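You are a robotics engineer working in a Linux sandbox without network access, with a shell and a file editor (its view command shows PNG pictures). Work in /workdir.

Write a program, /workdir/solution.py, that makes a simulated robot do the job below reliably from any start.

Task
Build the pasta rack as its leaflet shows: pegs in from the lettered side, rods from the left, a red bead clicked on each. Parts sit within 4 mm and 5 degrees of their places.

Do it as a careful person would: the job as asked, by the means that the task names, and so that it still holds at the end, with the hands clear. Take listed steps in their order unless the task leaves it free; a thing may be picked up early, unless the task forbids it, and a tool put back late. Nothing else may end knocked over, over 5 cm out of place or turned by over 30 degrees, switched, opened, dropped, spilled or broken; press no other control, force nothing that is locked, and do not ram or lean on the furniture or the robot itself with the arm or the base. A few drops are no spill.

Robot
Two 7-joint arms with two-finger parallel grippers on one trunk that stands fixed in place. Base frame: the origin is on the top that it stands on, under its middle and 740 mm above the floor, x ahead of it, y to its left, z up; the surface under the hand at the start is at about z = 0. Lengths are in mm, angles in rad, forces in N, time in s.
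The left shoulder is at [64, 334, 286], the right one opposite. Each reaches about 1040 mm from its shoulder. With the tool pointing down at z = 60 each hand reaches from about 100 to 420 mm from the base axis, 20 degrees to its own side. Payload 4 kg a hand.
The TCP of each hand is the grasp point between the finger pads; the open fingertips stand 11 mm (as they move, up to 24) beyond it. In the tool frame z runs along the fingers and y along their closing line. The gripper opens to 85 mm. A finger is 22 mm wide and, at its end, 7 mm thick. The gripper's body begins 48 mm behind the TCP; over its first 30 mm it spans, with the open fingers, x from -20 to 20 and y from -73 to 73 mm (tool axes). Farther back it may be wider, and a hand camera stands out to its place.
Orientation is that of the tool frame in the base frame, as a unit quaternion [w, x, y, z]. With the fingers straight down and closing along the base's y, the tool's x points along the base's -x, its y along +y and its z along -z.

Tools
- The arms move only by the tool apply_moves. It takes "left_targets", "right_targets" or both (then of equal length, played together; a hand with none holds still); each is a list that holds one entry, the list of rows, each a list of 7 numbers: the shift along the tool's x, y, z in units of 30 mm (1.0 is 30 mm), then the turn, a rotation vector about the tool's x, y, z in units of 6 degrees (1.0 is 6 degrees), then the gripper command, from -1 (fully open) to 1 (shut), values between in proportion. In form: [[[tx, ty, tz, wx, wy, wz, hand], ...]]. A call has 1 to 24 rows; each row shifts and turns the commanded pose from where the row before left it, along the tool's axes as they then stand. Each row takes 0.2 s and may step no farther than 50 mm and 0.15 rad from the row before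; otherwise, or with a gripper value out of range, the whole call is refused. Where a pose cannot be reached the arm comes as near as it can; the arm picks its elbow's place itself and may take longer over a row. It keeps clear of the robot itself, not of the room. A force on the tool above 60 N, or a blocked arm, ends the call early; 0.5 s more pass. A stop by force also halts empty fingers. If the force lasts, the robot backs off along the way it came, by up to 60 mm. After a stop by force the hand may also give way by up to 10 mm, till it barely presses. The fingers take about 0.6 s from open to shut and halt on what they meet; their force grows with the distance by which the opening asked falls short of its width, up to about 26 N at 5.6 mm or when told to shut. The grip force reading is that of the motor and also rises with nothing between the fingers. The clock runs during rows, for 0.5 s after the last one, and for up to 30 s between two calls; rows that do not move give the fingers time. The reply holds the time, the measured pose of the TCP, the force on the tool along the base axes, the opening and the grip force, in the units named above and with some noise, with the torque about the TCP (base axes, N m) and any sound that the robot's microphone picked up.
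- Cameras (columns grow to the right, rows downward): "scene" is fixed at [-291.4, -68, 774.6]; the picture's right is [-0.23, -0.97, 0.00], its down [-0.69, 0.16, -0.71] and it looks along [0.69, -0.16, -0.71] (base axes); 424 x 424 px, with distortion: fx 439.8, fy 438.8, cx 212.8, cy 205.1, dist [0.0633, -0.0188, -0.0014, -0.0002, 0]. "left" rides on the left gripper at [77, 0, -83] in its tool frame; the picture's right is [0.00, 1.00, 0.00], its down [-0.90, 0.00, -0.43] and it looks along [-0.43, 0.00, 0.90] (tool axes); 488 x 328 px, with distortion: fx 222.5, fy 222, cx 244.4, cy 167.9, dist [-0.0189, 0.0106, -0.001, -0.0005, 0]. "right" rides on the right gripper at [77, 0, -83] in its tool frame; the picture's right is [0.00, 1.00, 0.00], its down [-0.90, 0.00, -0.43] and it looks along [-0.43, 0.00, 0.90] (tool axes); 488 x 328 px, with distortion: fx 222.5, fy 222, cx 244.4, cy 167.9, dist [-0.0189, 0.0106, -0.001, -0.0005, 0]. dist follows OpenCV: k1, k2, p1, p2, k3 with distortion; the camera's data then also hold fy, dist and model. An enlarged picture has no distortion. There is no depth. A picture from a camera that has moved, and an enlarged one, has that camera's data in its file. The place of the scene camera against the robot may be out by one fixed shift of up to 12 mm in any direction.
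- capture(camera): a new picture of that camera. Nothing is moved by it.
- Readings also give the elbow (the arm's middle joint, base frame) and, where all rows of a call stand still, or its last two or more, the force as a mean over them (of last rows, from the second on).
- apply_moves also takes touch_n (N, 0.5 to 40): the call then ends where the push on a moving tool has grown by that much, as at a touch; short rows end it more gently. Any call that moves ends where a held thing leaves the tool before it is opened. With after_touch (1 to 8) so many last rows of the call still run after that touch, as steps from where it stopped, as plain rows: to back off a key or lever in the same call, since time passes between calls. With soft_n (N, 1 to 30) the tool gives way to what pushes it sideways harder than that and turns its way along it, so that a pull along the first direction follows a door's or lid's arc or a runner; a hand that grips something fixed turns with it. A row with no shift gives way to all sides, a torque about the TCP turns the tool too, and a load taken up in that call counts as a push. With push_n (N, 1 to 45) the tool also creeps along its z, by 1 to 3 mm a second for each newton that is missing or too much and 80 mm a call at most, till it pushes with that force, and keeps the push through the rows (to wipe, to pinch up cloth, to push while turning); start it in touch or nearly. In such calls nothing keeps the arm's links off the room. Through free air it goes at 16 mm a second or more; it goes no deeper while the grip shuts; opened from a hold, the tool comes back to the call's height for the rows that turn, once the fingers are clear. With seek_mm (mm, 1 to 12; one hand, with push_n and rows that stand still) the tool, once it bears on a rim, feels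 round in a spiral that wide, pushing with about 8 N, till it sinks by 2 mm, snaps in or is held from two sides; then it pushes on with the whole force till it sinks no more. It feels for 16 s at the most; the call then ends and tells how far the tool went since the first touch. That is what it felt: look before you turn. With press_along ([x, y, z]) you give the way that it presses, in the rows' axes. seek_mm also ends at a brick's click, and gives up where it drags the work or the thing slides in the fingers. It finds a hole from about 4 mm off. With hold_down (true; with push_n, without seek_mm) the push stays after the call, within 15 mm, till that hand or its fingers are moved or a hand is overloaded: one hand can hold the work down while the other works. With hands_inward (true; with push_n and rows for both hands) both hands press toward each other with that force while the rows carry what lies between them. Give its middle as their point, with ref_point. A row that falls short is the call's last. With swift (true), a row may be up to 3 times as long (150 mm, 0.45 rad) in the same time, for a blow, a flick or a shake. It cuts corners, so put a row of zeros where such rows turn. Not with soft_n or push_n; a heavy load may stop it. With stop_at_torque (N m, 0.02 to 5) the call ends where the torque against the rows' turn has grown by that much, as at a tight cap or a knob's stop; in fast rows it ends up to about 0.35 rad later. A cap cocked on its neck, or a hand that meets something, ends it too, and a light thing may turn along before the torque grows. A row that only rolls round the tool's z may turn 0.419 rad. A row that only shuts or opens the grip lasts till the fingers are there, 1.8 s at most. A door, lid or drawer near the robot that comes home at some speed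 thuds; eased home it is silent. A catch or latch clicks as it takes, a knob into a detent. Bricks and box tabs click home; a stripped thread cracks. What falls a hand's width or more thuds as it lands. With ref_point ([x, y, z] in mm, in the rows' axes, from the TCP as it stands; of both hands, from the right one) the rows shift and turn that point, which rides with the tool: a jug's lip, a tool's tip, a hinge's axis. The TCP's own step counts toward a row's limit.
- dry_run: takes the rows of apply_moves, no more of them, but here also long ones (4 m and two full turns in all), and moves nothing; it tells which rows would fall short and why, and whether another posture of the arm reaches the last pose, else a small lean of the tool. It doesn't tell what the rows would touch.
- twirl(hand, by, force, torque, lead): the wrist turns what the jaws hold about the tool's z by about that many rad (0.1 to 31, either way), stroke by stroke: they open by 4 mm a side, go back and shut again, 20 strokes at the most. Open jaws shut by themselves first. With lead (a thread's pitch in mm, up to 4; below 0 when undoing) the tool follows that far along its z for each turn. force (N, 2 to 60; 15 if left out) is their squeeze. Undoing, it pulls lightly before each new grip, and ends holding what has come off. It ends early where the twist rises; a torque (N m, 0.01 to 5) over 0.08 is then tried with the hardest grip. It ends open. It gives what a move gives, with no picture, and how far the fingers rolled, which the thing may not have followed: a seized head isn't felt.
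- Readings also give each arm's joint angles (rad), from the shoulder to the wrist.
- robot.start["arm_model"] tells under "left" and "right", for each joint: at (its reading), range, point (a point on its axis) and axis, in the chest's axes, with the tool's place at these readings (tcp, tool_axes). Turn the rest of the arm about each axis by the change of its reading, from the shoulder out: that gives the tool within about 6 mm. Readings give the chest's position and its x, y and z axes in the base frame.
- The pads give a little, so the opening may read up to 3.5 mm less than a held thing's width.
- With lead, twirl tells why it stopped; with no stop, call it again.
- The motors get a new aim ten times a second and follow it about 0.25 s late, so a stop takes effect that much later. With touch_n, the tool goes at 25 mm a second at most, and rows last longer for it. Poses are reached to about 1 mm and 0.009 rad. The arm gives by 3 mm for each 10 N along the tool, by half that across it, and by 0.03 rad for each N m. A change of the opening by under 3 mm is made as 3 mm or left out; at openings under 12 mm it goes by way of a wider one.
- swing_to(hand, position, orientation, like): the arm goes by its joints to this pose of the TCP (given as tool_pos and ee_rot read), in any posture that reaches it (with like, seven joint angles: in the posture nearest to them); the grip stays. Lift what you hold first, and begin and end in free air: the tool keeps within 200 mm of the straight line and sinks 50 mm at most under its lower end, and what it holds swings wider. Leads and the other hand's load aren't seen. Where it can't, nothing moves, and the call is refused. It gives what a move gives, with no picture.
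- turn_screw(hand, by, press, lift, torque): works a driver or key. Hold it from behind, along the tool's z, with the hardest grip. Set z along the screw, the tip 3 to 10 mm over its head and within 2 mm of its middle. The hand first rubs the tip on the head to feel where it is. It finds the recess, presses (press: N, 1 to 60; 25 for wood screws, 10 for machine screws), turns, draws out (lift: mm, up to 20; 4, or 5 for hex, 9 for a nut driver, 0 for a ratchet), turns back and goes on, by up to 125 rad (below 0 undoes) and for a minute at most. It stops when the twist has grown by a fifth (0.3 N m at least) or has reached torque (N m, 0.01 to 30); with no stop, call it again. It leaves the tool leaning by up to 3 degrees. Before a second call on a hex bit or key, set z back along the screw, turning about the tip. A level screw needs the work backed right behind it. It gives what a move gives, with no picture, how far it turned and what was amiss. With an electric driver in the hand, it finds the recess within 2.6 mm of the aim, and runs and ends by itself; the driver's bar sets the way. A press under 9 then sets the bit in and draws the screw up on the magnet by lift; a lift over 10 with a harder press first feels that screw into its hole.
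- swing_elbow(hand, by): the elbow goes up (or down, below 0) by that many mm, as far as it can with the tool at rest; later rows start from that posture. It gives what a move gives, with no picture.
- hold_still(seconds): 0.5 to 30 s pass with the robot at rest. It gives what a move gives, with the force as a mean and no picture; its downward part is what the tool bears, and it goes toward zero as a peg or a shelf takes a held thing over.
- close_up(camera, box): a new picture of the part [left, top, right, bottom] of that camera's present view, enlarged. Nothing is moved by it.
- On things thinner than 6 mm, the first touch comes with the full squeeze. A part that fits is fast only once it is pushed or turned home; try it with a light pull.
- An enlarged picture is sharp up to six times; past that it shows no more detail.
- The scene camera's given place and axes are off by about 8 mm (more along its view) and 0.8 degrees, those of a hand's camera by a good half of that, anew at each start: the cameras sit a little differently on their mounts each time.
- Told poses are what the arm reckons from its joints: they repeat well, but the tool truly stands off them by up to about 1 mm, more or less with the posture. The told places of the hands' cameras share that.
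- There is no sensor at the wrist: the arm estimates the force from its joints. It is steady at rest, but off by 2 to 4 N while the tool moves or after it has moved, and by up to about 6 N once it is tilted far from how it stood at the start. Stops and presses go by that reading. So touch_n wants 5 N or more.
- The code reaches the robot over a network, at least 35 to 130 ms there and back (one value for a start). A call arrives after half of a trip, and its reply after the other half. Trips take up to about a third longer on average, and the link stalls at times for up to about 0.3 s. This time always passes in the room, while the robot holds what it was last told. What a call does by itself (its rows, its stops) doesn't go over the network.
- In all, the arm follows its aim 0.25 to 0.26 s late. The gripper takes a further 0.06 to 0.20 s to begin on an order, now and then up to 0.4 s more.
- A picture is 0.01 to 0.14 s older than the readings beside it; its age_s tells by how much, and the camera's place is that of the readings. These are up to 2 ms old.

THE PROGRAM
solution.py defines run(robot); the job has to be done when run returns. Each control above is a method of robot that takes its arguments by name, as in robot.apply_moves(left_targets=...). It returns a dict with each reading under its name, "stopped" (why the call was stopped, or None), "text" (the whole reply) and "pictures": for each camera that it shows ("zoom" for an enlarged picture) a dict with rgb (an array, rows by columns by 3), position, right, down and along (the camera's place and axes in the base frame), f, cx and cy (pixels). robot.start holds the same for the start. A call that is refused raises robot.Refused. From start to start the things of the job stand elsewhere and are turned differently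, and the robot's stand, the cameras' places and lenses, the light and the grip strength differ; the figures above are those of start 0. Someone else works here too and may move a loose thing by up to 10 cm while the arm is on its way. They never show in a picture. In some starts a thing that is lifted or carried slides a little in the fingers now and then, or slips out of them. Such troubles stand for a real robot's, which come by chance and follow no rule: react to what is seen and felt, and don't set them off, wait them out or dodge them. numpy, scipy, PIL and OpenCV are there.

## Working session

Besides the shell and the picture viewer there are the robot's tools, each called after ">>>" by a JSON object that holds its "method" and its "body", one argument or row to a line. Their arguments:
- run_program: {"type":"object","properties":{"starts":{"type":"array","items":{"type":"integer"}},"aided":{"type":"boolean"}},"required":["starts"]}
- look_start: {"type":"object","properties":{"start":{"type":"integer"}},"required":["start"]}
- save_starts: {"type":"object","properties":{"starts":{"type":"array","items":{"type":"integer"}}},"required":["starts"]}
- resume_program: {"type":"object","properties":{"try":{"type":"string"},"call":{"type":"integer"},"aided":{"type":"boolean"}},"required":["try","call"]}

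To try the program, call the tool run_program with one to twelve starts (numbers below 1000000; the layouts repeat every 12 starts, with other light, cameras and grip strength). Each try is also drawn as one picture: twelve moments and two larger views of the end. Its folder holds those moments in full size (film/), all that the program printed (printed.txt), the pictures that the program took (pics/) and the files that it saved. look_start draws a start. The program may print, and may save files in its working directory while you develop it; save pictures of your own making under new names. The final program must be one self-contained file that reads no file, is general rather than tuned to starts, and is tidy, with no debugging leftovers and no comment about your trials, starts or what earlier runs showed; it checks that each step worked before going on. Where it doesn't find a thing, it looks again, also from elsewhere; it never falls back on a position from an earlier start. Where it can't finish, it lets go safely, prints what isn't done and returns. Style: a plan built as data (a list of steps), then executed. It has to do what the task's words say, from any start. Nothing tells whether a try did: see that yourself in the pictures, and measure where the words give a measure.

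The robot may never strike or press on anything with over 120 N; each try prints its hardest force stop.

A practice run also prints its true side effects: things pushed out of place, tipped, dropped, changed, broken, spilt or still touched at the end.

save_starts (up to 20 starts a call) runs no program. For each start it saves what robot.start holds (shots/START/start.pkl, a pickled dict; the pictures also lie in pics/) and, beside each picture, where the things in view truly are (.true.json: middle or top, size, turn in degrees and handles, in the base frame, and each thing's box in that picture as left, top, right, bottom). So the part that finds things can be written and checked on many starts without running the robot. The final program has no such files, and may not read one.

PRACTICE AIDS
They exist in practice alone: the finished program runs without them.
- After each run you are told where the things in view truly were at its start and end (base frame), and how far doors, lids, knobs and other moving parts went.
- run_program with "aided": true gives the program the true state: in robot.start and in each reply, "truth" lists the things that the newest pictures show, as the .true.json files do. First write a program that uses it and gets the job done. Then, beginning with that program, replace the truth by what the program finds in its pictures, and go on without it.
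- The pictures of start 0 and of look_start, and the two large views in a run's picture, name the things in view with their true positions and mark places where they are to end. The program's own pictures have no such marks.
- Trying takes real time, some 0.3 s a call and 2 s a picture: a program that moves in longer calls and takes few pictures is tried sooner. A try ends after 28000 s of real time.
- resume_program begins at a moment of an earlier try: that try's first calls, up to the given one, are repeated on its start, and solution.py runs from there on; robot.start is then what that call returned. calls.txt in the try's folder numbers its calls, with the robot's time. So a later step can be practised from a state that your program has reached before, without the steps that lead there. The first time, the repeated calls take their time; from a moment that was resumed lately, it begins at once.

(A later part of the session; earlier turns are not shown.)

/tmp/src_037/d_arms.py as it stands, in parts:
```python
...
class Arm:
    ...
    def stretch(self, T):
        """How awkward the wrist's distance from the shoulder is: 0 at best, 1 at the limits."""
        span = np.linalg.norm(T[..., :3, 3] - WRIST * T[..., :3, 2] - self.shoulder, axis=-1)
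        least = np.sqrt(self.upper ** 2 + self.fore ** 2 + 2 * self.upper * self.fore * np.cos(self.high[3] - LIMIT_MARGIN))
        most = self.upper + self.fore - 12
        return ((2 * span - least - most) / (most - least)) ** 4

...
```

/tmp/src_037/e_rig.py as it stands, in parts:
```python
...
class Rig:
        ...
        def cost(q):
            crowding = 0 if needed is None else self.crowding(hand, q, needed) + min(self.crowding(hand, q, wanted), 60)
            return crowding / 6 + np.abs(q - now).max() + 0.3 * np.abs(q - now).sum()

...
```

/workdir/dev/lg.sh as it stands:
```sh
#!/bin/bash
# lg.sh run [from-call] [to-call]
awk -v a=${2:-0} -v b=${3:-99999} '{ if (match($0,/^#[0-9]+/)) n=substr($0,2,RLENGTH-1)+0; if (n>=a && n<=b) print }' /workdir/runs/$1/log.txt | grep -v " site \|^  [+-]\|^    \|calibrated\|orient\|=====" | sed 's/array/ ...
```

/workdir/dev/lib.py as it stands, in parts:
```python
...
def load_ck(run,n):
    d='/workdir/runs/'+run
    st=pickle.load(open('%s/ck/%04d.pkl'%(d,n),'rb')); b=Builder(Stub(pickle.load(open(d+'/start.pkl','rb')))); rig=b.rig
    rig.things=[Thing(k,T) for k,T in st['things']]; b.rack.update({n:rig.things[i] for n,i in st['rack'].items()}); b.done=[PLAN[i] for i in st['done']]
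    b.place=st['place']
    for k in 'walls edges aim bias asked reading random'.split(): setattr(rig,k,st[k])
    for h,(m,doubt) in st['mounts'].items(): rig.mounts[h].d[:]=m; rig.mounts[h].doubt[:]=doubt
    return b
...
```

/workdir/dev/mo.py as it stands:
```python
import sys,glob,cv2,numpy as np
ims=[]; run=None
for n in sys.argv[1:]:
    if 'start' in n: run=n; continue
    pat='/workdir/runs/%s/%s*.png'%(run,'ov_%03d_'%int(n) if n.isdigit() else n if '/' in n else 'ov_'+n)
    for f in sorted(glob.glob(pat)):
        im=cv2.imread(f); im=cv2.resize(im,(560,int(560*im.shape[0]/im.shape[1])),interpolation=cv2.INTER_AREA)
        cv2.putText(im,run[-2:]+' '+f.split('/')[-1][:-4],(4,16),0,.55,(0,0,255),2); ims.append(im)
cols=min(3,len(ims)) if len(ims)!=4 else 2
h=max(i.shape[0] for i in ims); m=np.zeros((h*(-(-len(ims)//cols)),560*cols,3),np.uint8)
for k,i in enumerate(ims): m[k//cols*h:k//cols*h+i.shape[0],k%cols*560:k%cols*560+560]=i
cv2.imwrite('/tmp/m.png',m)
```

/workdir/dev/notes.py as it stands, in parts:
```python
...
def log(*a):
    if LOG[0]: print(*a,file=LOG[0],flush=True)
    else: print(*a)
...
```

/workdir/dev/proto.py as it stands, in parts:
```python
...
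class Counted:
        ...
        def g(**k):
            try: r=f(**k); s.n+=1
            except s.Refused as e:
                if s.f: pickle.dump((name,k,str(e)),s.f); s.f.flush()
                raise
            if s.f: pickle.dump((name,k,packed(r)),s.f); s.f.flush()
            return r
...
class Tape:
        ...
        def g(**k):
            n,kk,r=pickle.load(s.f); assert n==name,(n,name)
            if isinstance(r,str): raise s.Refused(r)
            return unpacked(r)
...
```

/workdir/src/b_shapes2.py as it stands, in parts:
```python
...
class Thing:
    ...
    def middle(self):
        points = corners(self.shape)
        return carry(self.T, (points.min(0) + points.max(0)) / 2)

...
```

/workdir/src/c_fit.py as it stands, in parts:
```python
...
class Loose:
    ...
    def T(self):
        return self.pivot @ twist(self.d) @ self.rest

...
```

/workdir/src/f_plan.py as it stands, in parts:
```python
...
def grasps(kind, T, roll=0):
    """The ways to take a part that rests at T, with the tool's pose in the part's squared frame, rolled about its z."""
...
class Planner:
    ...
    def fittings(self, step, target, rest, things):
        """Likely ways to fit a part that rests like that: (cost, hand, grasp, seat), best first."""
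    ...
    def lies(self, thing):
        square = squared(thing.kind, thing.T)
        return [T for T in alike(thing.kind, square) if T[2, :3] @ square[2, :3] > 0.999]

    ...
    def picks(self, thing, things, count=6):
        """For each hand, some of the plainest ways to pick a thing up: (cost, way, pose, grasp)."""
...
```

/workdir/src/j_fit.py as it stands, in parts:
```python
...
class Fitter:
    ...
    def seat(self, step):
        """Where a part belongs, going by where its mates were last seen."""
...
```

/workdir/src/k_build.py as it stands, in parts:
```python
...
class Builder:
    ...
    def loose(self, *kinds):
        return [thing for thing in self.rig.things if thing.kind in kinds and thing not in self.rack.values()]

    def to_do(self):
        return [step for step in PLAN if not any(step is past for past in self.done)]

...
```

```bash
cd /workdir; grep -n "TROUBLE" runs/039_start42/log.txt | cut -c1-110; grep -n "STEP bead" runs/039_start42/log.txt | head -3; grep "STEP bead 1" -A48 -m1 runs/039_start42/log.txt | sed 's/array//g; s/np.float64//g; s/stopped in row \([0-9]*\) ([a-z ]*): the force on the tool changed by as much as was asked[^|]*/TOUCH\1 /; s/  */ /g; s/| None | \[\]//; s/.head pan.*//' | cut -c1-150
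```

```text
440:#755 TROUBLE a part slipped out of the fingers
509:#871 TROUBLE bead 1 does not click home
534:#908 TROUBLE the fingers did not get hold of the bead
558:#937 TROUBLE the fingers did not get hold of the bead
582:#966 TROUBLE the fingers did not get hold of the bead
606:#995 TROUBLE the fingers did not get hold of the bead
630:#1024 TROUBLE the fingers did not get hold of the bead
654:#1053 TROUBLE the fingers did not get hold of the bead
435:#740 STEP bead 1 click 1064.2
459:#794 STEP bead 1 click 1147.5
529:#899 STEP bead 1 click 1279.9
#740 STEP bead 1 click 1064.2
#740 fetch bead 1 ('right', 27, ([ 1., -7., 29.]), ([ 188., -146., 10.]))
#749 measure bead sup 0.99 0.99 n 44 [ 0.27 1.03 -0. 0. 0. 0. ] 
#750 ground (0, '')
#753 grip t=1082.1 pos [ 188.2 -138.2 29.4] F [-0.1 0.7 1.8] open 21.6 27.1 
#755 TROUBLE a part slipped out of the fingers
 + bead mid [273.9 -37.3 10.5] yaw 0.0 mark 1.93 score 0.96 sup 0.98 0.97
#771 orient bead [([], dtype=float64), ([0.26, 0.23, 0.21])]
#776 measure foot sup 0.67 0.61 n 427 [ 4.8 -1.9 -0. 0. 0. -1.73] WIDE
#780 measure rod sup 0.93 0.88 n 184 [ 4.44 4.33 -5.76 -0.06 0.1 0. ] WIDE
#780 seated rod 5 (True, ([ 4.44, 4.33, -5.76, -0.06, 0.1 , 0. ]), ([ 3.88, 4.46, -7.39, 0.06, 0.17, 0. ]))
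#781 measure rod sup 0.94 0.90 n 146 [-0.39 0.67 2.65 -0.16 0.09 0.01] WIDE
#781 seated rod 4 (True, ([-0.39, 0.67, 2.65, -0.16, 0.09, 0.01]), ([-0.92, 0.79, 0.71, -0.04, 0.16, 0.01]))
#782 measure rod sup 0.81 0.44 n 143 [ 5.99 2.82 -0.5 -0.11 -0.18 -0.01] WIDE
#782 seated rod 3 (True, ([ 5.99, 2.82, -0.5 , -0.11, -0.18, -0.01]), ([ 5.47, 2.94, -2.75, 0.01, -0.12, -0.01]))
#788 measure rod sup 0.83 0.74 n 165 [ 1.24 1.57 -3.1 -0.05 -0.15 -0. ] WIDE
#788 seated rod 2 (True, ([ 1.24, 1.57, -3.1 , -0.05, -0.15, -0. ]), ([ 0.72, 1.7 , -5.68, 0.07, -0.09, -0. ]))
#789 measure rod sup 0.92 0.86 n 167 [ 1.35 0.13 -4.31 -0.17 0.02 0.01] WIDE
#789 seated rod 1 (True, ([ 1.35, 0.13, -4.31, -0.17, 0.02, 0.01]), ([ 0.84, 0.26, -7.2 , -0.05, 0.07, 0.01]))
#793 measure peg sup 0.97 0.88 n 54 [ 0.26 -0.64 1.46 -0.15 0.04 -0. ] 
#793 seated right peg (True, ([ 0.26, -0.64, 1.46, -0.15, 0.04, -0. ]), ([ 0.26, -0.64, 1.46, -0.15, 0.04, -0. ]))
#794 measure peg sup 0.96 0.45 n 63 [-0.26 0.17 0.69 0.14 0.17 0. ] 
#794 seated left peg (True, ([-0.26, 0.17, 0.69, 0.14, 0.17, 0. ]), ([-0.26, 0.17, 0.69, 0.14, 0.17, 0. ]))
======== cpu 203
#794 STEP bead 1 click 1147.5
#794 fetch bead 1 ('right', 27, ([ 1., -7., 29.]), ([274., -37., 10.]))
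#803 measure bead sup 0.56 0.52 n 77 [ 3.34 -6.15 -0. 0. 0. -0. ] WIDE
#804 ground (0, '')
#807 grip t=1171.7 pos [271.3 -40. 28.7] F [-1.4 0.5 1.1] open 21.3 26.6 
#809 lifted t=1174.1 pos [271.4 -40.4 99. ] F [-1. -0.3 -0.5] open 21.3 26.9 
#810 held bead sup 0.97 0.94 n 40 [ 0.01 0.27 0.82 -0.06 24.67 0.04] WIDE
#815 measure foot sup 0.96 0.90 n 80 [ 0.97 0.47 -0. 0. 0. -0.1 ] 
#819 measure bar sup 0.98 0.90 n 79 [ 0.57 -1.14 -0. 0.13 -0.06 -0.47] 
#821 backed t=1190.5 pos [288.7 161.8 274.9] F [ 1.1 -0.9 0.8] open 0.0 17.3 
#822 measure bar sup 0.96 0.91 n 87 [ 2.72 -1.15 -0.09 0.03 0.28 0.94] 
#824 measure bar sup 0.99 0.97 n 112 [ 1.13 0.11 -0.3 -0.18 0.54 -0.52] 
#824 held bead sup 0.97 0.95 n 20 [ 0.08 0.04 0.03 -0. 0.01 -0. ] 
#826 set 15.3 of 14.7 t=1194.9 pos [ 293. -173.2 269.5] F [-0.4 -0.7 1.5] open 21.3 27.4 | TOUCH6 | []
#828 measure bar sup 0.99 0.97 n 107 [ 0.58 -0.43 -0.09 -0.25 0.43 -0.7 ] 
#828 held bead sup 0.96 0.92 n 20 [ 0.18 0.04 0.07 -0. 0.01 0. ] 
#832 set 13.4 of 15.5 t=1201.1 pos [ 292.7 -170.8 270.3] F [-0.6 -0.6 0.3] open 21.3 26.9 | TOUCH6 | []
#834 measure bar sup 0.98 0.95 n 107 [ 0.09 -0.37 -0.07 -0.26 0.37 -0.88] 
#834 held bead sup 0.96 0.93 n 20 [ 0.15 0.01 0.07 -0. 0. -0. ] 
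#836 set 12.6 of 16.3 t=1205.8 pos [ 293.8 -169.3 270.6] F [-0.9 -1.5 1.5] open 21.3 26.7 | TOUCH7 | []
#838 measure bar sup 0.99 0.97 n 107 [ 0.52 0.13 -0.35 -0.2 0.41 -1.02] 
#838 held bead sup 0.97 0.95 n 20 [ 0.12 0.03 0.06 -0. 0. 0. ] 
#840 set 10.6 of 16.0 t=1210.8 pos [ 290.7 -167.6 269.4] F [-1.3 -1.8 1.4] open 21.3 26.1 | TOUCH8 | []
#842 measure bar sup 1.00 0.99 n 108 [-0.03 -0.01 -0.21 -0.21 0.3 -1.11] 
#842 held bead sup 0.93 0.85 n 20 [ 0.07 0.01 0.03 -0. 0. 0. ] 
```

```bash
cd /workdir; W=140 dev/lg.sh 039_start42 860 940 | sed 's/.head pan.*//' | grep -v "seated\|measure rod\|measure peg"; grep -A3 "^#871 TROUBLE" runs/039_start42/log.txt | cut -c1-120;  grep "bead mid\|orient bead" runs/039_start42/log.txt | tail -8| cut -c1-120; python dev/mo.py 039_start42 749 803 810 824 903 904 905
```

```text
#860 press -5.7 t=1233.6 pos [ 295.7 -151.3 271.5] F [-0.5 -2.3 2.4] open 20.8 26.5 
#860 other t=1233.6 pos [290. 165.2 274.8] F [-0.2 -2.2 -0.9] open 0.0 21.7 
#861 press -7.2 t=1234.5 pos [ 296.4 -149.8 272.1] F [-0.5 -4.5 2.3] open 20.8 27.3 
#861 other t=1234.5 pos [290. 165.4 274.8] F [ 0. -1.7 -0.7] open 0.0 22.4 
#862 press -9.2 t=1235.5 pos [ 296.3 -147.8 272.4] F [-0.9 -6.6 3.1] open 20.8 26.9 
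#862 other t=1235.5 pos [290. 165.2 274.9] F [ 0. -2. -0.7] open 0.0 22.1 
#863 eased -7.9 t=1236.6 pos [ 296.9 -149.1 272.5] F [-0.9 -3.5 2.5] open 20.8 26.3 
#865 measure bar sup 0.99 0.97 n 107 [-2.15 -0.55 -0. -0.12 -0.09 -1.02] 
#865 held bead sup 0.86 0.85 n 18 [-0.68 0.04 -0.34 0. 0.01 -0. ] 
#870 set 21.9 of 18.7 t=1243.3 pos [ 289.7 -175.1 267.6] F [-0.2 -1.8 3.5] open 20.8 27.4 | TOUCH4 | []
#871 TROUBLE bead 1 does not click home
#875 ground (0, '')
#877 put t=1255.2 pos [ 425.4 -308.8 28.9] F [-0.1 0.9 0.4] open 20.8 26.0 
#880 measure bead sup 0.65 0.55 n 77 [ 6.87 5.79 -0. 0. 0. -0. ] 
#881 measure foot sup 0.86 0.74 n 196 [-0.77 -2.18 -0. 0. 0. 0. ] 
#899 STEP bead 1 click 1279.9
#899 fetch bead 1 ('right', 15, ([ 1., -4., 29.]), ([ 427., -309., 10.]))
#904 measure bead sup 0.63 0.54 n 76 [ 0.99 2.38 -0. 0. 0. 0. ] 
#905 ground (0, '')
#908 grip t=1293.6 pos [ 430.7 -306.7 29.1] F [-0.2 0.3 0.9] open 28.1 26.4 
#908 TROUBLE the fingers did not get hold of the bead
#922 measure foot sup 0.93 0.88 n 468 [ 0.44 3.15 -0. 0. 0. -0.15] 
#929 STEP bead 1 click 1312.3
#929 fetch bead 1 ('right', 15, ([ 1., -4., 29.]), ([ 429., -305., 10.]))
#933 measure bead sup 0.62 0.54 n 76 [-1.15 -0.31 0. 0. 0. -0. ] 
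#934 ground (0, '')
#937 grip t=1325.4 pos [ 431.3 -306.4 28.4] F [-0.2 -0.1 1.6] open 28.1 26.7 
#937 TROUBLE the fingers did not get hold of the bead
#871 TROUBLE bead 1 does not click home
#875 ground (0, '')
#877 put t=1255.2 pos [ 425.4 -308.8   28.9] F [-0.1  0.9  0.4] open 20.8 26.0 | None | []
#880 measure bead sup 0.65 0.55 n 77 [ 6.87  5.79 -0.    0.    0.   -0.  ] 
  + bead mid [ 429.7 -303.9   10.5] yaw -0.0 mark 1.74 score 0.94 sup 0.80 0.79
#948 orient bead [array([], dtype=float64), array([0.22, 0.21, 0.25])]
  + bead mid [ 429.7 -303.4   10.5] yaw 0.0 mark 1.77 score 0.95 sup 0.83 0.81
#977 orient bead [array([], dtype=float64), array([0.21, 0.2 , 0.25])]
  + bead mid [ 429.7 -301.5   10.5] yaw 0.0 mark 1.82 score 0.95 sup 0.86 0.86
#1006 orient bead [array([], dtype=float64), array([0.22, 0.21, 0.27])]
  + bead mid [ 429.6 -299.8   10.5] yaw 0.0 mark 1.69 score 0.96 sup 0.76 0.71
#1035 orient bead [array([], dtype=float64), array([0.23, 0.21, 0.26])]
```

View /tmp/m.png

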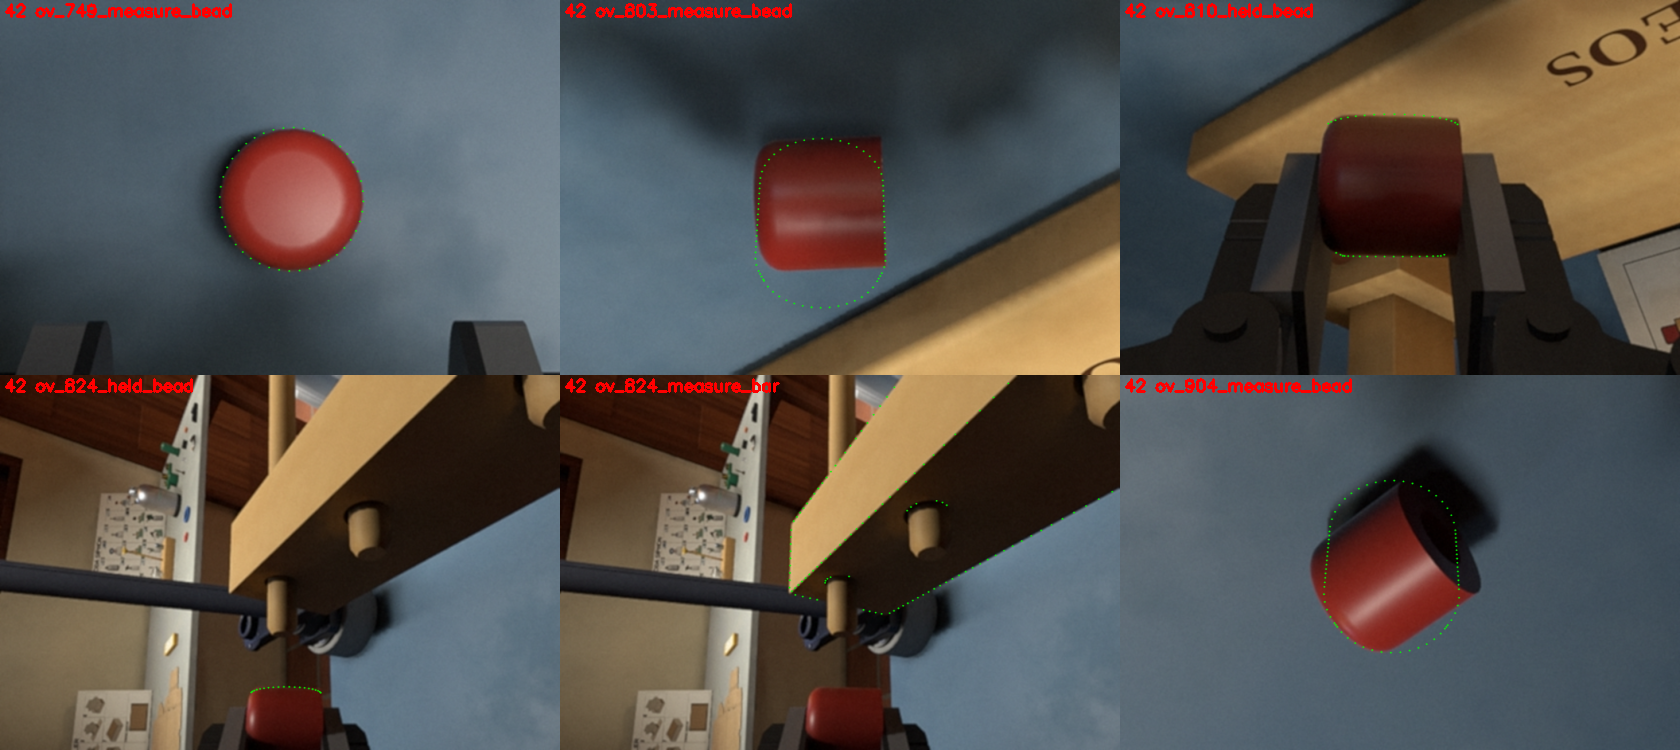

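```bash
cd /workdir; n=$(grep -m1 "STEP bead 3" runs/039_start40/log.txt | cut -d' ' -f1 | tr -d '#'); awk -v a=$n '{ if (match($0,/^#[0-9]+/)) n=substr($0,2,RLENGTH-1)+0; if (n>=a) print }' runs/039_start40/log.txt | grep -v "seated\|measure rod\|measure peg\|=====\|ground (0\|measure foot" | sed 's/array//g; s/np.float64//g; s/, dtype=float64//g; s/stopped in row \([0-9]*\) ([a-z ]*): the force on the tool changed by as much as was asked[^|]*/TOUCH\1 /; s/  */ /g; s/| None | \[\]//; s/.head pan.*//' | cut -c1-125
```

```text
#815 measure bead sup 1.00 1.00 n 76 [-1.9 1.56 1.8 -0.05 -0.09 -0. ] WIDE
#815 STEP bead 3 click 1152.3
#815 fetch bead 3 ('right', 0, ([-0., 0., 27.]), ([237., -42., 10.]))
#821 measure bead sup 1.00 0.99 n 77 [ 0.29 -1.01 -0. 0. 0. 0. ] 
#825 grip t=1167.8 pos [237.5 -44.1 27.5] F [ 0.5 -1.9 2.3] open 21.4 26.7 
#827 lifted t=1170.3 pos [237.5 -43.7 97.4] F [ 0.6 -0.5 0.2] open 21.4 26.7 
#828 held bead sup 1.00 0.99 n 28 [ 0.18 0.34 1.12 -0.02 -0.04 -0. ] 
#831 TROUBLE the right arm was stopped on its way: stopped (right hand): the held thing left the tool; the commanded pose is 
 + bead mid [479.1 36.9 10.5] yaw 0.0 mark 1.28 score 0.43 sup 0.87 0.82
#839 orient bead [([]), ([0.54, 0.61])]
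#846 measure bead sup 1.00 0.99 n 58 [ 1.78 -0.09 0.69 -0.03 -0.44 -0. ] WIDE
#847 measure bead sup 0.98 0.95 n 61 [ 3.16 -1.19 1.1 -0.17 -0.66 0. ] WIDE
#859 STEP bead 3 click 1211.2
#859 fetch bead 3 ('right', 27, ([ 7., -3., 29.]), ([ 171., -148., 10.]))
#865 measure bead sup 0.99 0.99 n 76 [ 0.33 -0.26 0. 0. 0. 0. ] 
#869 grip t=1227.3 pos [ 177.4 -144. 29.9] F [ 0.9 -0.8 1. ] open 21.4 26.8 
#871 lifted t=1229.6 pos [ 177.7 -144.2 100.2] F [0.8 0.2 0.6] open 21.4 26.6 
#872 held bead sup 1.00 0.99 n 34 [-0.34 0.26 -0.08 -0.04 -0. 0.01] 
#873 TROUBLE the right arm was stopped on its way: stopped (right hand): the held thing left the tool; the commanded pose is 
 + bead mid [114.5 150.3 10.5] yaw 0.0 mark 1.70 score 0.95 sup 0.78 0.71
#885 orient bead [([]), ([0.08, 0.18])]
#889 measure bead sup 0.97 0.93 n 76 [-0.87 2.4 3.01 -0.3 -0.05 0. ] 
#890 measure bead sup 0.98 0.95 n 76 [-0.47 2.83 4.61 -0.34 -0.12 0. ] 
#903 STEP bead 3 click 1271.7
#903 fetch bead 3 ('right', 0, ([ 0., -0., 27.]), ([115., 150., 10.]))
#912 measure bead sup 0.58 0.47 n 76 [2.74 0.68 0. 0. 0. 0. ] 
#916 grip t=1291.8 pos [117.2 150.1 26.2] F [2. 0. 0.6] open 27.7 27.0 
#916 TROUBLE the fingers did not get hold of the bead
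 + bead mid [116.4 150. 10.5] yaw -0.0 mark 1.93 score 0.95 sup 0.98 0.98
#931 orient bead [([]), ([0.28, 0.22])]
#942 measure bead sup 0.93 0.84 n 77 [-0.38 0.96 4.71 0.11 -0.33 0. ] 
#943 measure bead sup 0.97 0.90 n 82 [-0.17 1.2 6.12 0.12 -0.5 0. ] 
#954 STEP bead 3 click 1334.6
#954 fetch bead 3 ('right', 0, ([-0., 0., 27.]), ([116., 150., 10.]))
#962 measure bead sup 0.62 0.42 n 78 [1.49 0.76 0. 0. 0. 0. ] 
#966 grip t=1353.8 pos [118.3 149.8 26.3] F [ 1.2 -1.9 1.7] open 21.1 26.6 
#968 lifted t=1356.3 pos [118.1 150.5 96.4] F [ 1. -1. -0.5] open 21.1 26.7 
#969 held bead sup 0.88 0.71 n 33 [-1.92 0. 0.05 -0.02 45.82 0.01] WIDE
#969 TROUBLE no way to the seat of the bead 3
#974 put t=1364.3 pos [ 60.3 179.6 26.1] F [-0.1 -2.3 0.8] open 21.1 26.8 
#977 measure bead sup 0.67 0.41 n 77 [-1.3 0.6 0. 0. 0. -0. ] 
#989 measure bead sup 0.90 0.71 n 66 [ 0.39 1.4 3.8 -0.28 -0.6 0. ] 
#990 measure bead sup 0.95 0.85 n 69 [ 0.88 1.12 4.96 -0.2 -0.69 0. ] 
#1000 STEP bead 3 click 1392.4
#1000 fetch bead 3 ('right', 0, ([ 0., -0., 27.]), ([ 59., 181., 10.]))
#1009 measure bead sup 0.57 0.51 n 78 [-0.73 -1.25 -0. 0. 0. 0. ] 
#1013 grip t=1412.8 pos [ 57.8 178.1 27.1] F [ 0.4 -1.9 2.1] open 28.1 27.4 
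#1013 TROUBLE the fingers did not get hold of the bead
 + bead mid [ 57.1 179.2 10.5] yaw -0.0 mark 1.82 score 0.94 sup 0.89 0.87
#1027 orient bead [([]), ([0.31])]
#1032 orient bead [([]), ([0.33, 0.22])]
#1046 orient bead [([]), ([0.33, 0.22, 0.21])]
#1059 measure bead sup 0.98 0.97 n 71 [-0.31 0.26 3.57 -0.13 -0.01 -0. ] 
#1060 measure bead sup 0.99 0.99 n 69 [-0.23 0.32 5.25 -0.11 0.04 -0. ] 
#1070 STEP bead 3 click 1481.5
#1070 fetch bead 3 ('right', 0, ([ 0., -0., 27.]), ([ 58., 179., 10.]))
#1080 measure bead sup 0.54 0.47 n 77 [-0.23 -0.85 0. 0. 0. 0. ] 
#1080 TROUBLE the bead is not where it was
 + bead mid [ 58. 178.7 10.5] yaw -0.0 mark 1.84 score 0.90 sup 0.95 0.95
#1089 orient bead [([]), ([0.18])]
#1093 measure bead sup 0.97 0.91 n 74 [ 0.31 -0.11 3.57 0.29 -0.18 0. ] 
#1094 measure bead sup 0.99 0.97 n 80 [ 0.42 -0.13 5.09 0.25 -0.33 0. ] 
#1105 STEP bead 3 click 1527.2
#1105 fetch bead 3 ('right', 0, ([ 0., 0., 27.]), ([ 58., 179., 10.]))
#1115 measure bead sup 0.66 0.38 n 78 [0.16 0.61 0. 0. 0. 0. ] 
#1119 grip t=1549.4 pos [ 58.4 178.7 27.2] F [-0.3 -0.4 0.6] open 21.1 26.9 
#1121 lifted t=1552.7 pos [ 57.8 178.6 96.3] F [ 1. -1.2 0.9] open 21.1 26.9 
#1122 held bead sup 0.86 0.74 n 32 [-3.65 -0.05 -0.03 0.07 41.1 -0.03] WIDE
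#1122 TROUBLE no way to the seat of the bead 3
#1129 put t=1563.3 pos [ 59.9 180.3 26.7] F [ 0.1 -1.3 2.2] open 21.1 26.7 
#1132 measure bead sup 0.74 0.52 n 78 [-0.18 2.86 0. 0. 0. -0. ] 
#1144 measure bead sup 0.99 0.98 n 70 [ 0.18 0.1 2.43 -0.04 -0.33 -0. ] 
#1145 measure bead sup 0.98 0.93 n 74 [ 0.28 -0.23 4.02 -0.19 -0.37 -0. ] 
#1155 STEP bead 3 click 1594.3
#1155 fetch bead 3 ('right', 0, ([ 0., 0., 27.]), ([ 60., 183., 10.]))
#1163 measure bead sup 0.62 0.51 n 78 [ 0.42 -0.3 0. 0. 0. 0. ] 
#1167 grip t=1610.5 pos [ 60.7 181.5 26.3] F [ 0.5 -1.6 1.4] open 21.1 26.4 
#1169 lifted t=1612.8 pos [ 60.3 181.9 96.6] F [ 0.2 -2. 0.2] open 21.1 26.9 
#1170 held bead sup 0.95 0.85 n 33 [-3.81 0.04 -1.27 -0.03 45.5 0.01] WIDE
#1170 TROUBLE no way to the seat of the bead 3
#1178 put t=1624.2 pos [ 60.2 179.4 25.9] F [-0.1 -1. 1.3] open 21.1 26.4 
#1181 measure bead sup 0.62 0.28 n 78 [1.75 2.16 0. 0. 0. 0. ] 
```

```bash
cd /workdir; for f in runs/03[4-9]*/log.txt; do awk -v f=$(basename $(dirname $f)) '/ fetch | move /{last=$0} /grip t=/{g=$0; n++} /TROUBLE.*(left the tool|slipped|made out)/{split(g,a," "); print f, a[1], $1, substr(last,1,60)}' $f; done | sed 's/array//g; s/  */ /g'; for k in post peg bar rod bead foot; do echo $k $(cat runs/03[4-9]*/log.txt | grep -c " fetch .*$k\| move ('$k"); done; grep -n "" runs/039_start40/calls.txt | sed -n '827,834p;870,876p' | cut -c1-200
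```

```text
035_start3 #114 #116 #106 move ('foot', 'right', 0, ([286., 206., 27.]), ar
035_start7 #155 #176 #145 fetch left peg ('left', 15, ([ 10., -17., -19.]), 
037_start14 #676 #680 #668 move ('bar', 'right', 0, ([ 510., -362., 22.]), 
037_start17 #437 #442 #427 fetch right cross bar ('left', 0, ([-0., 30., 39.]
037_start17 #1469 #1475 #1461 move ('bead', 'right', 0, ([ 60., 181., 10.]), a
037_start18 #119 #122 #108 move ('bar', 'right', 0, ([ 376., -144., 22.]), 
037_start21 #633 #650 #624 fetch bead 1 ('right', 15, ([-1., -4., 29.]), arra
037_start21 #691 #709 #683 fetch bead 1 ('right', 27, ([ 4., -7., 29.]), arra
037_start21 #780 #799 #766 fetch bead 1 ('right', 27, ([ 4., -7., 29.]), arra
037_start21 #884 #902 #876 fetch bead 1 ('right', 15, ([ 1., -4., 29.]), arra
037_start21 #951 #968 #943 fetch bead 1 ('right', 15, ([ 1., -4., 29.]), arra
037_start21 #1019 #1037 #1011 fetch bead 1 ('right', 15, ([ 1., -4., 29.]), arr
037_start21 #1097 #1116 #1089 fetch bead 1 ('right', 15, ([ 1., -4., 29.]), arr
037_start23 #312 #314 #304 move ('bar', 'left', 0, ([ 241., -225., 22.]), a
038_start27 #126 #138 #117 fetch left post ('right', 47, ([ 17., -0., 109.])
038_start27 #162 #190 #154 fetch left post ('right', 47, ([ 17., -0., 109.])
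038_start27 #162 #194 #154 fetch left post ('right', 47, ([ 17., -0., 109.])
038_start29 #201 #216 #184 fetch left post ('left', 47, ([-17., 0., 109.]),
038_start29 #242 #255 #234 fetch left post ('left', 47, ([-17., 0., 109.]),
038_start29 #279 #292 #271 fetch left post ('left', 47, ([-17., 0., 109.]),
038_start29 #318 #333 #310 fetch left post ('left', 47, ([-17., 0., 109.]),
038_start29 #356 #369 #348 fetch left post ('left', 47, ([-17., 0., 109.]),
038_start29 #393 #400 #385 fetch left post ('left', 47, ([-17., 0., 109.]),
038_start29 #494 #509 #481 fetch left post ('left', 47, ([-17., 0., 84.]),
038_start32 #149 #162 #139 fetch left post ('right', 47, ([ 17., 0., 109.])
038_start32 #184 #201 #176 fetch left post ('right', 47, ([ 17., -0., 109.])
038_start32 #222 #235 #214 fetch left post ('right', 47, ([ 17., -0., 109.])
038_start32 #257 #271 #249 fetch left post ('right', 47, ([ 17., -0., 109.])
038_start32 #292 #307 #284 fetch left post ('right', 47, ([ 17., -0., 109.])
038_start32 #328 #342 #320 fetch left post ('right', 47, ([ 17., 0., 109.])
038_start32 #363 #376 #355 fetch left post ('right', 47, ([ 17., -0., 109.])
038_start32 #397 #412 #389 fetch left post ('right', 47, ([ 17., -0., 109.])
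039_start40 #825 #831 #815 fetch bead 3 ('right', 0, ([-0., 0., 27.]), 
039_start40 #869 #873 #859 fetch bead 3 ('right', 27, ([ 7., -3., 29.]), arra
039_start42 #753 #755 #740 fetch bead 1 ('right', 27, ([ 1., -7., 29.]), arra
post 80
peg 63
bar 136
rod 50
bead 82
foot 29
827:827 1170.3 s apply_moves
828:828 1170.3 s close_up
829:829 1172.3 s swing_to
830:830 1174.9 s swing_to
831:831 1176.4 s swing_to
832:832 1179.6 s apply_moves
833:833 1182.6 s swing_to
834:834 1185.4 s swing_to
870:870 1228.2 s apply_moves
871:871 1229.6 s apply_moves
872:872 1229.7 s close_up
873:873 1232.5 s swing_to
874:874 1235.5 s apply_moves
875:875 1237.7 s swing_to
876:876 1238.8 s hold_still
```

```bash
cd /workdir; grep "move\|TROUBLE\|STEP\|fetch" runs/039_start36/log.txt | sed 's/array//g; s/  */ /g' | cut -c1-120 | head -28; ls runs/039_start36/ck; cat > /tmp/t21.py <<'E'
exec(open('/workdir/dev/lib.py').read())
n=sorted(int(f[-8:-4]) for f in glob.glob('/workdir/runs/039_start36/ck/*'))[-8]
b=load_ck('039_start36',n); rig=b.rig; pl=b.planner; step=b.to_do()[0]; t=time.time()
print(step.name,[(t.kind,t.middle.round()) for t in rig.things if t.kind not in('rod','bead')]); print(rig.walls)
for p in b.loose(step.kind):
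    print(' picks',[(round(c,1),w.hand,g.tilt,g.cost.round(1),(T@g.G)[:3,3].round(1)) for c,w,T,g in pl.picks(p,rig.things)][:6])
    print(' alone',[(round(c,1),w.hand,g.tilt,g.cost.round(1),(T@g.G)[:3,3].round(1)) for c,w,T,g in pl.picks(p,[])][:3])
    print(' fixed',[(round(c,1),w.hand,g.tilt,g.cost.round(1),(T@g.G)[:3,3].round(1)) for c,w,T,g in pl.picks(p,[t for t in rig.things if t.kind=='leaflet'])][:3])
    print(sorted((round(float(rig.arms['right'].stretch(T@g.G)),2),g.tilt) for g in grasps('bar',p.T) for T in pl.lies(p))[:12])
    print(len(pl.fittings(step,b.fitter.seat(step),p.T,rig.things)))
E
OMP_NUM_THREADS=1 python /tmp/t21.py | sed 's/np.float64//g; s/array//g'
```

```text
#0 STEP look at the table survey 0.0
#124 STEP foot stand 247.6
#124 move ('bead', 'right', 0, ([ 444., -443., 10.]), ([285., 45., 10.]))
#145 move ('foot', 'right', 15, ([ 343., -318., 27.]), ([ 360., -300., 27.]))
#183 STEP left post sink 374.7
#183 move ('post', 'right', 15, ([ 765., -437., 9.]), ([ 555., -675., 9.]))
#204 fetch left post ('right', 27, ([19., -0., 81.]), ([ 556., -673., 9.]))
#229 STEP right post sink 445.5
#229 move ('post', 'right', 15, ([ 795., -337., 9.]), ([195., 180., 9.]))
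#258 fetch right post ('left', 47, ([ 17., -0., 109.]), ([194., 181., 9.]))
#289 STEP left peg thread 542.8
#289 fetch left peg ('right', 27, ([ 20., 0., -21.]), ([ 682., -563., 8.]))
#354 STEP right peg thread 617.2
#354 move ('peg', 'right', 0, ([ 768., -605., 8.]), ([ 645., -630., 8.]))
#373 fetch right peg ('right', 27, ([ 20., -0., -21.]), ([ 644., -630., 8.]))
#405 STEP left cross bar sink 682.0
#405 fetch left cross bar ('right', 15, ([-0., -3., 41.]), ([ 605., -431., 22.]))
#430 STEP right cross bar sink 711.4
#430 TROUBLE no bar can be brought to its seat
#440 STEP right cross bar sink 722.9
#440 TROUBLE no bar can be brought to its seat
#455 STEP right cross bar sink 743.2
#455 TROUBLE no bar can be brought to its seat
#471 STEP right cross bar sink 766.3
#471 TROUBLE no bar can be brought to its seat
#487 STEP right cross bar sink 789.4
#487 TROUBLE no bar can be brought to its seat
#503 STEP right cross bar sink 812.9
0000.pkl
0124.pkl
0183.pkl
0229.pkl
0289.pkl
0354.pkl
0405.pkl
0430.pkl
0440.pkl
0455.pkl
0471.pkl
0487.pkl
0503.pkl
0519.pkl
0536.pkl
right cross bar [('foot', ([ 347., -287.,   27.])), ('leaflet', ([597., -35., 132.])), ('rest', ([ 177., -107.,    7.])), ('post', ([ 285., -385.,  135.])), ('bar', ([ 285., -385.,  254.])), ('post', ([ 409., -191.,  135.])), ('bar', ([ 889., -304.,   22.])), ('peg', ([ 419., -197.,   39.])), ('peg', ([ 295., -391.,   39.]))]
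[(([ 0.71, -0.71,  0.  ]), (1181.6967517062806)), (([0.71, 0.71, 0.  ]), (535.1013404265532)), (([-0.71,  0.71,  0.  ]), (290.74220741123065)), (([-1., -0., -0.]), 480.0)]
 picks []
 alone [((2.0), 'right', 38, (0.0), ([ 881.7, -299.1,   41.2])), ((2.1), 'right', 38, (0.1), ([ 872. , -292. ,   41.2])), ((2.1), 'right', 47, (0.0), ([ 881.8, -299.1,   40. ]))]
 fixed [((3.3), 'right', 27, (0.1), ([ 874.2, -293.6,   41.8])), ((3.5), 'right', 27, (0.0), ([ 883.9, -300.7,   41.8])), ((3.5), 'right', 27, (0.1), ([ 874.2, -293.6,   41.8]))]
[(0.15, 55), (0.15, 55), (0.15, 55), (0.15, 55), (0.18, 55), (0.18, 55), (0.22, 47), (0.22, 47), (0.22, 47), (0.22, 47), (0.26, 47), (0.26, 47)]
116
```

```bash
cd /workdir; cat > dev/tr.sh <<'E'
#!/bin/bash
# tr.sh run pattern lines-before [lines-after]
grep -m${M:-1} -B$3 -A${4:-0} "$2" /workdir/runs/$1/log.txt | grep -v "=====\|ground (0" | sed 's/array//g; s/np.float64//g; s/, dtype=float64//g; s/stopped in row \([0-9]*\) ([a-z ]*): the force on the tool changed by as much as was asked[^|]*/TOUCH\1 /; s/  */ /g; s/| None | \[\]//; s/| None | ..head pan.*//; s/..head pan.*//' | cut -c1-${W:-130}
E
chmod +x dev/tr.sh; dev/tr.sh 039_start37 "does not go in" 34 22; echo; dev/tr.sh 039_start40 "something unknown" 4 8;  echo; dev/tr.sh 039_start40 "right cross bar is not" 12 3
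```

```text
#225 seated left post (True, ([ 0.03, -0.02, -0. , 0.09, 0.27, -0.01]), ([ 0.03, -0.02, -0. , 0.09, 0.27, -0.01]))
#225 STEP right post sink 452.0
#225 fetch right post ('right', 38, ([18., 0., 82.]), ([ 595., -193., 9.]))
#233 measure post sup 1.00 1.00 n 108 [ 0.46 -0.38 0. 0. 0. -0.03] 
#237 grip t=473.5 pos [ 580.8 -164.6 26.7] F [ 0.1 -1.1 1.3] open 29.9 25.0 
#239 lifted t=475.9 pos [ 580.4 -164.3 97.1] F [-0.1 -2.9 -0.1] open 29.9 24.7 
#240 held post sup 1.00 1.00 n 28 [-0.19 -0.02 0.18 0.02 -0.05 -0.03] 
#248 measure foot sup 0.98 0.96 n 286 [-0.67 -0.37 -0. 0. 0. 0.04] 
#249 held post sup 1.00 0.99 n 66 [ 1.46 -0.03 -0.31 0.04 0.24 -0.06] 
#251 sink 32.6 t=496.2 pos [381.8 -9.9 136.8] F [ 0.2 -2.6 2.8] open 29.9 24.9 | TOUCH4 | []
#254 measure foot sup 0.96 0.92 n 284 [ 0.03 0.62 -0. 0. 0. -0.03] 
#255 held post sup 0.99 0.98 n 66 [ 1.66 -0.04 -0.45 0.05 0.28 -0.06] 
#259 sink 32.7 t=502.4 pos [382.2 -8.9 136.5] F [-0.3 -2.6 1.6] open 29.9 24.2 | TOUCH4 | []
#262 measure foot sup 0.99 0.97 n 283 [ 0.07 -0.36 -0. 0. 0. 0.02] 
#263 held post sup 0.99 0.98 n 64 [ 1.82 -0.04 -0.51 0.04 0.3 -0.06] 
#267 sink 32.2 t=508.8 pos [382.4 -11.6 136.6] F [-0.7 -2.2 1.9] open 29.9 24.7 | TOUCH4 | []
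#270 measure foot sup 0.97 0.94 n 282 [ 0.12 -0.05 -0. 0. 0. -0. ] 
#271 held post sup 0.99 0.95 n 64 [ 1.99 -0.05 -0.57 0.07 0.33 -0.08] 
#276 sink 24.6 t=517.4 pos [382.2 -6.9 128.7] F [-1.6 -1.7 1.5] open 29.9 25.2 | TOUCH7 | []
#277 sink 24.4 t=518.8 pos [381.9 -7. 128.5] F [-2.5 -2.8 0.7] open 29.9 24.9 | TOUCH4 | []
#280 measure foot sup 0.98 0.95 n 282 [-0.23 -0.08 -0. 0. 0. -0.04] 
#281 held post sup 0.99 0.98 n 64 [ 1.71 -0.07 -0.52 0.07 0.29 -0.1 ] 
#284 sink 33.5 t=524.3 pos [380.1 -8.8 137.8] F [-0.9 -1.6 2.4] open 29.9 25.0 | TOUCH4 | []
#287 measure foot sup 0.97 0.95 n 283 [ 0.07 0.03 -0. 0. 0. 0.01] 
#288 held post sup 0.99 0.97 n 64 [ 1.7 -0.03 -0.51 0.04 0.29 -0.05] 
#290 sink 32.4 t=529.0 pos [383.1 -8.9 136.3] F [-1.8 -1.7 2.7] open 29.9 24.9 | TOUCH4 | []
#293 measure foot sup 0.97 0.94 n 282 [-0.07 0.09 -0. 0. 0. 0. ] 
#294 held post sup 0.99 0.98 n 66 [ 1.77 -0.01 -0.59 0.04 0.3 -0.09] 
#296 sink 32.7 t=533.6 pos [383.3 -13.4 136.3] F [-2.1 -1.5 2.2] open 29.9 24.9 | TOUCH4 | []
#299 measure foot sup 0.98 0.96 n 284 [-0.01 -0.28 -0. 0. 0. 0.01] 
#300 held post sup 0.98 0.95 n 64 [ 1.95 -0.03 -0.66 0.04 0.33 -0.04] 
#305 sink 31.8 t=541.8 pos [381.6 -5. 135.9] F [-0.8 -3.3 0.3] open 29.9 25.5 | TOUCH4 | []
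#306 TROUBLE the right post does not go in
#315 put t=562.5 pos [ 556.5 -193.3 27.4] F [-2.9 -2.2 6.1] open 29.9 24.5 
#318 measure post sup 1.00 1.00 n 109 [ 0.68 -1.78 0. 0. 0. -0.04] 
#321 measure foot sup 0.96 0.93 n 605 [-0.68 1.24 -0. 0. 0. -0.11] 
#322 measure post sup 0.97 0.93 n 157 [-0.15 0.11 -0. 0.05 -0.24 0.07] 
#322 seated left post (True, ([-0.15, 0.11, -0. , 0.05, -0.24, 0.07]), ([-0.15, 0.11, -0. , 0.05, -0.24, 0.07]))
#322 STEP right post sink 570.0
#322 fetch right post ('right', 47, ([ 17., 0., 139.]), ([ 556., -227., 9.]))
#326 measure post sup 1.00 1.00 n 136 [0.04 0.05 0. 0. 0. 0. ] 
#330 grip t=578.9 pos [ 553.6 -250.9 25.5] F [-0.3 -2.8 1.8] open 29.9 25.1 
#332 lifted t=581.3 pos [ 554.2 -250.4 95.8] F [-0.4 -2.1 0. ] open 29.9 24.4 
#333 held post sup 0.99 0.88 n 94 [-0.15 -0.13 0.35 -0.02 -0. 0.03] 
#340 measure foot sup 0.96 0.95 n 172 [ 0.77 -1.21 -0. 0. 0. 0.1 ] 
#340 held post sup 1.00 1.00 n 54 [-0.08 0.01 0.39 -0.04 -0.06 0.03] 
#343 sink 0.5 t=605.4 pos [382.4 -10.1 160.1] F [-0.9 -2.8 0.3] open 29.9 24.4 | TOUCH14 | []
#346 measure post sup 0.98 0.96 n 122 [-0.1 0. -0.01 -0.16 -0.63 0.01] 
#346 seated right post (True, ([-0.1 , 0. , -0.01, -0.16, -0.63, 0.01]), ([-0.1 , 0. , -0.01, -0.16, -0.63, 0.01]))
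#346 STEP left peg thread 607.7
#346 fetch left peg ('left', 27, ([ 10., 18., -21.]), ([ 381., -276., 8.]))

#179 STEP left peg thread 376.2
#179 move ('peg', 'right', 47, ([ 261., -361., 8.]), ([ 330., -360., 8.]))
#186 measure peg sup 0.99 0.98 n 163 [-0.67 0.02 0. 0. 0. -0.22] 
#187 ground (34, ([ 282., -298., 8.]))
#187 TROUBLE something unknown lies in the hand's way
 + peg mid [ 260.1 -361.8 8. ] yaw 6.1 mark 1.59 score 0.55 sup 0.95 0.93
#197 measure foot sup 0.97 0.96 n 568 [-0.91 0.23 0. 0. 0. -0. ] 
#198 measure post sup 0.99 0.98 n 174 [ 0.27 0.28 0. -0.13 -0.23 0.83] 
#198 seated right post (True, ([ 0.27, 0.28, 0. , -0.13, -0.23, 0.83]), ([ 0.27, 0.28, 0. , -0.13, -0.23, 0.83]))
#199 measure post sup 0.82 0.44 n 171 [-0.13 0.17 0. 0.08 -0.03 0.16] 
#199 seated left post (True, ([-0.13, 0.17, 0. , 0.08, -0.03, 0.16]), ([-0.13, 0.17, 0. , 0.08, -0.03, 0.16]))
#199 STEP left peg thread 406.8

#538 measure bar sup 0.98 0.96 n 267 [-1.37 -0.62 -0.42 -0.03 -0.43 0.39] 
#538 inside [108.87 109.3 12.7 ]
#539 pushed t=831.5 pos [326.3 340. 276.8] F [ 0.4 2. -1.8] open 9.8 26.7 
#540 measure bar sup 0.99 0.99 n 253 [-1.01 -0.66 -0.19 0.05 -0.41 -0.25] 
#540 inside [122. 122.14 -0.14]
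#546 measure rod sup 0.91 0.85 n 204 [ 0.89 -0.3 0.34 0.53 2.4 -0. ] 
#546 seated rod 3 (True, ([-5.93, 1.22, 0.49, 0.53, 2.4 , -0. ]), ([-6.47, 1.53, -0.51, 0.42, 2.5 , -0. ]))
#546 STEP rod 3 feed 840.0
#551 measure rod sup 0.90 0.86 n 59 [ 0. -0.34 -0.91 0.24 0. -0. ] 
#554 grip t=850.0 pos [343.1 256.1 282. ] F [-0.2 -0.8 1.7] open 9.8 26.9 
#556 hidden ('bar', 8)
#556 TROUBLE the right cross bar is not where it was
#560 measure foot sup 0.98 0.96 n 299 [-0.83 -0.2 0. 0. 0. 0.01] 
#564 measure rod sup 0.92 0.84 n 204 [ 1.14 -1.01 0.69 0.64 2.56 0. ] 
#564 seated rod 3 (True, ([-6.15, 0.8 , 0.86, 0.64, 2.56, 0. ]), ([-6.69, 1.12, -0.13, 0.53, 2.66, -0. ]))
```

```bash
cd /workdir; dev/tr.sh 039_start40 "right cross bar is not" 0 24 | tail -12; grep -c . runs/039_start40/calls.txt; python - <<'E'
import re
L=open('/workdir/runs/039_start40/calls.txt').read().splitlines()
n=0
for l in L[:556]:
    if 'close_up' in l or 'capture' in l: n+=1
print(n)
E
ls runs/039_start40/pics | sed -n '1,6p;$p'; python dev/mo.py 039_start37 240 249 248 333 039_start40 551 186
```

```text
#571 STEP rod 3 feed 866.1
#575 measure rod sup 0.95 0.88 n 59 [ 0. -0.83 -0.2 0.59 0. -0. ] 
#578 grip t=874.9 pos [343.2 255.5 282.1] F [-0.1 -0.9 0.7] open 9.8 27.1 
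#580 measure bar sup 0.98 0.96 n 315 [-0.97 -0.33 0.05 -0.02 -0.26 0.66] 
#580 held rod sup 0.91 0.84 n 43 [-0.47 0.05 -0.09 -0.02 -0.03 0.04] 
#583 pushed t=882.6 pos [365.9 138. 282.2] F [-2.4 7.9 0.2] open 9.8 27.0 
#584 measure bar sup 0.93 0.91 n 294 [ 7.84 -0.48 0.45 0.11 2.58 -0.06] 
#586 measure bar sup 0.96 0.93 n 322 [-0.67 -0.26 0.22 0.06 -0.2 -0.07] 
#587 measure foot sup 0.97 0.92 n 195 [-0.12 0.34 0. 0. 0. -0.06] 
#589 measure bar sup 0.98 0.97 n 317 [-0.3 -0.05 0.25 0.04 -0.27 -0.03] 
#589 held rod sup 0.90 0.86 n 43 [-0.42 0.11 -0.08 -0.04 -0.03 0.05] 
#593 aside bar sup 0.96 0.92 n 232 [ 1.05 -0.3 -0.91 -0.06 -0.11 -0.02] 
1189
148
000_left.json
000_left.png
000_right.json
000_right.png
000_scene.json
000_scene.png
999_zoom.png
```

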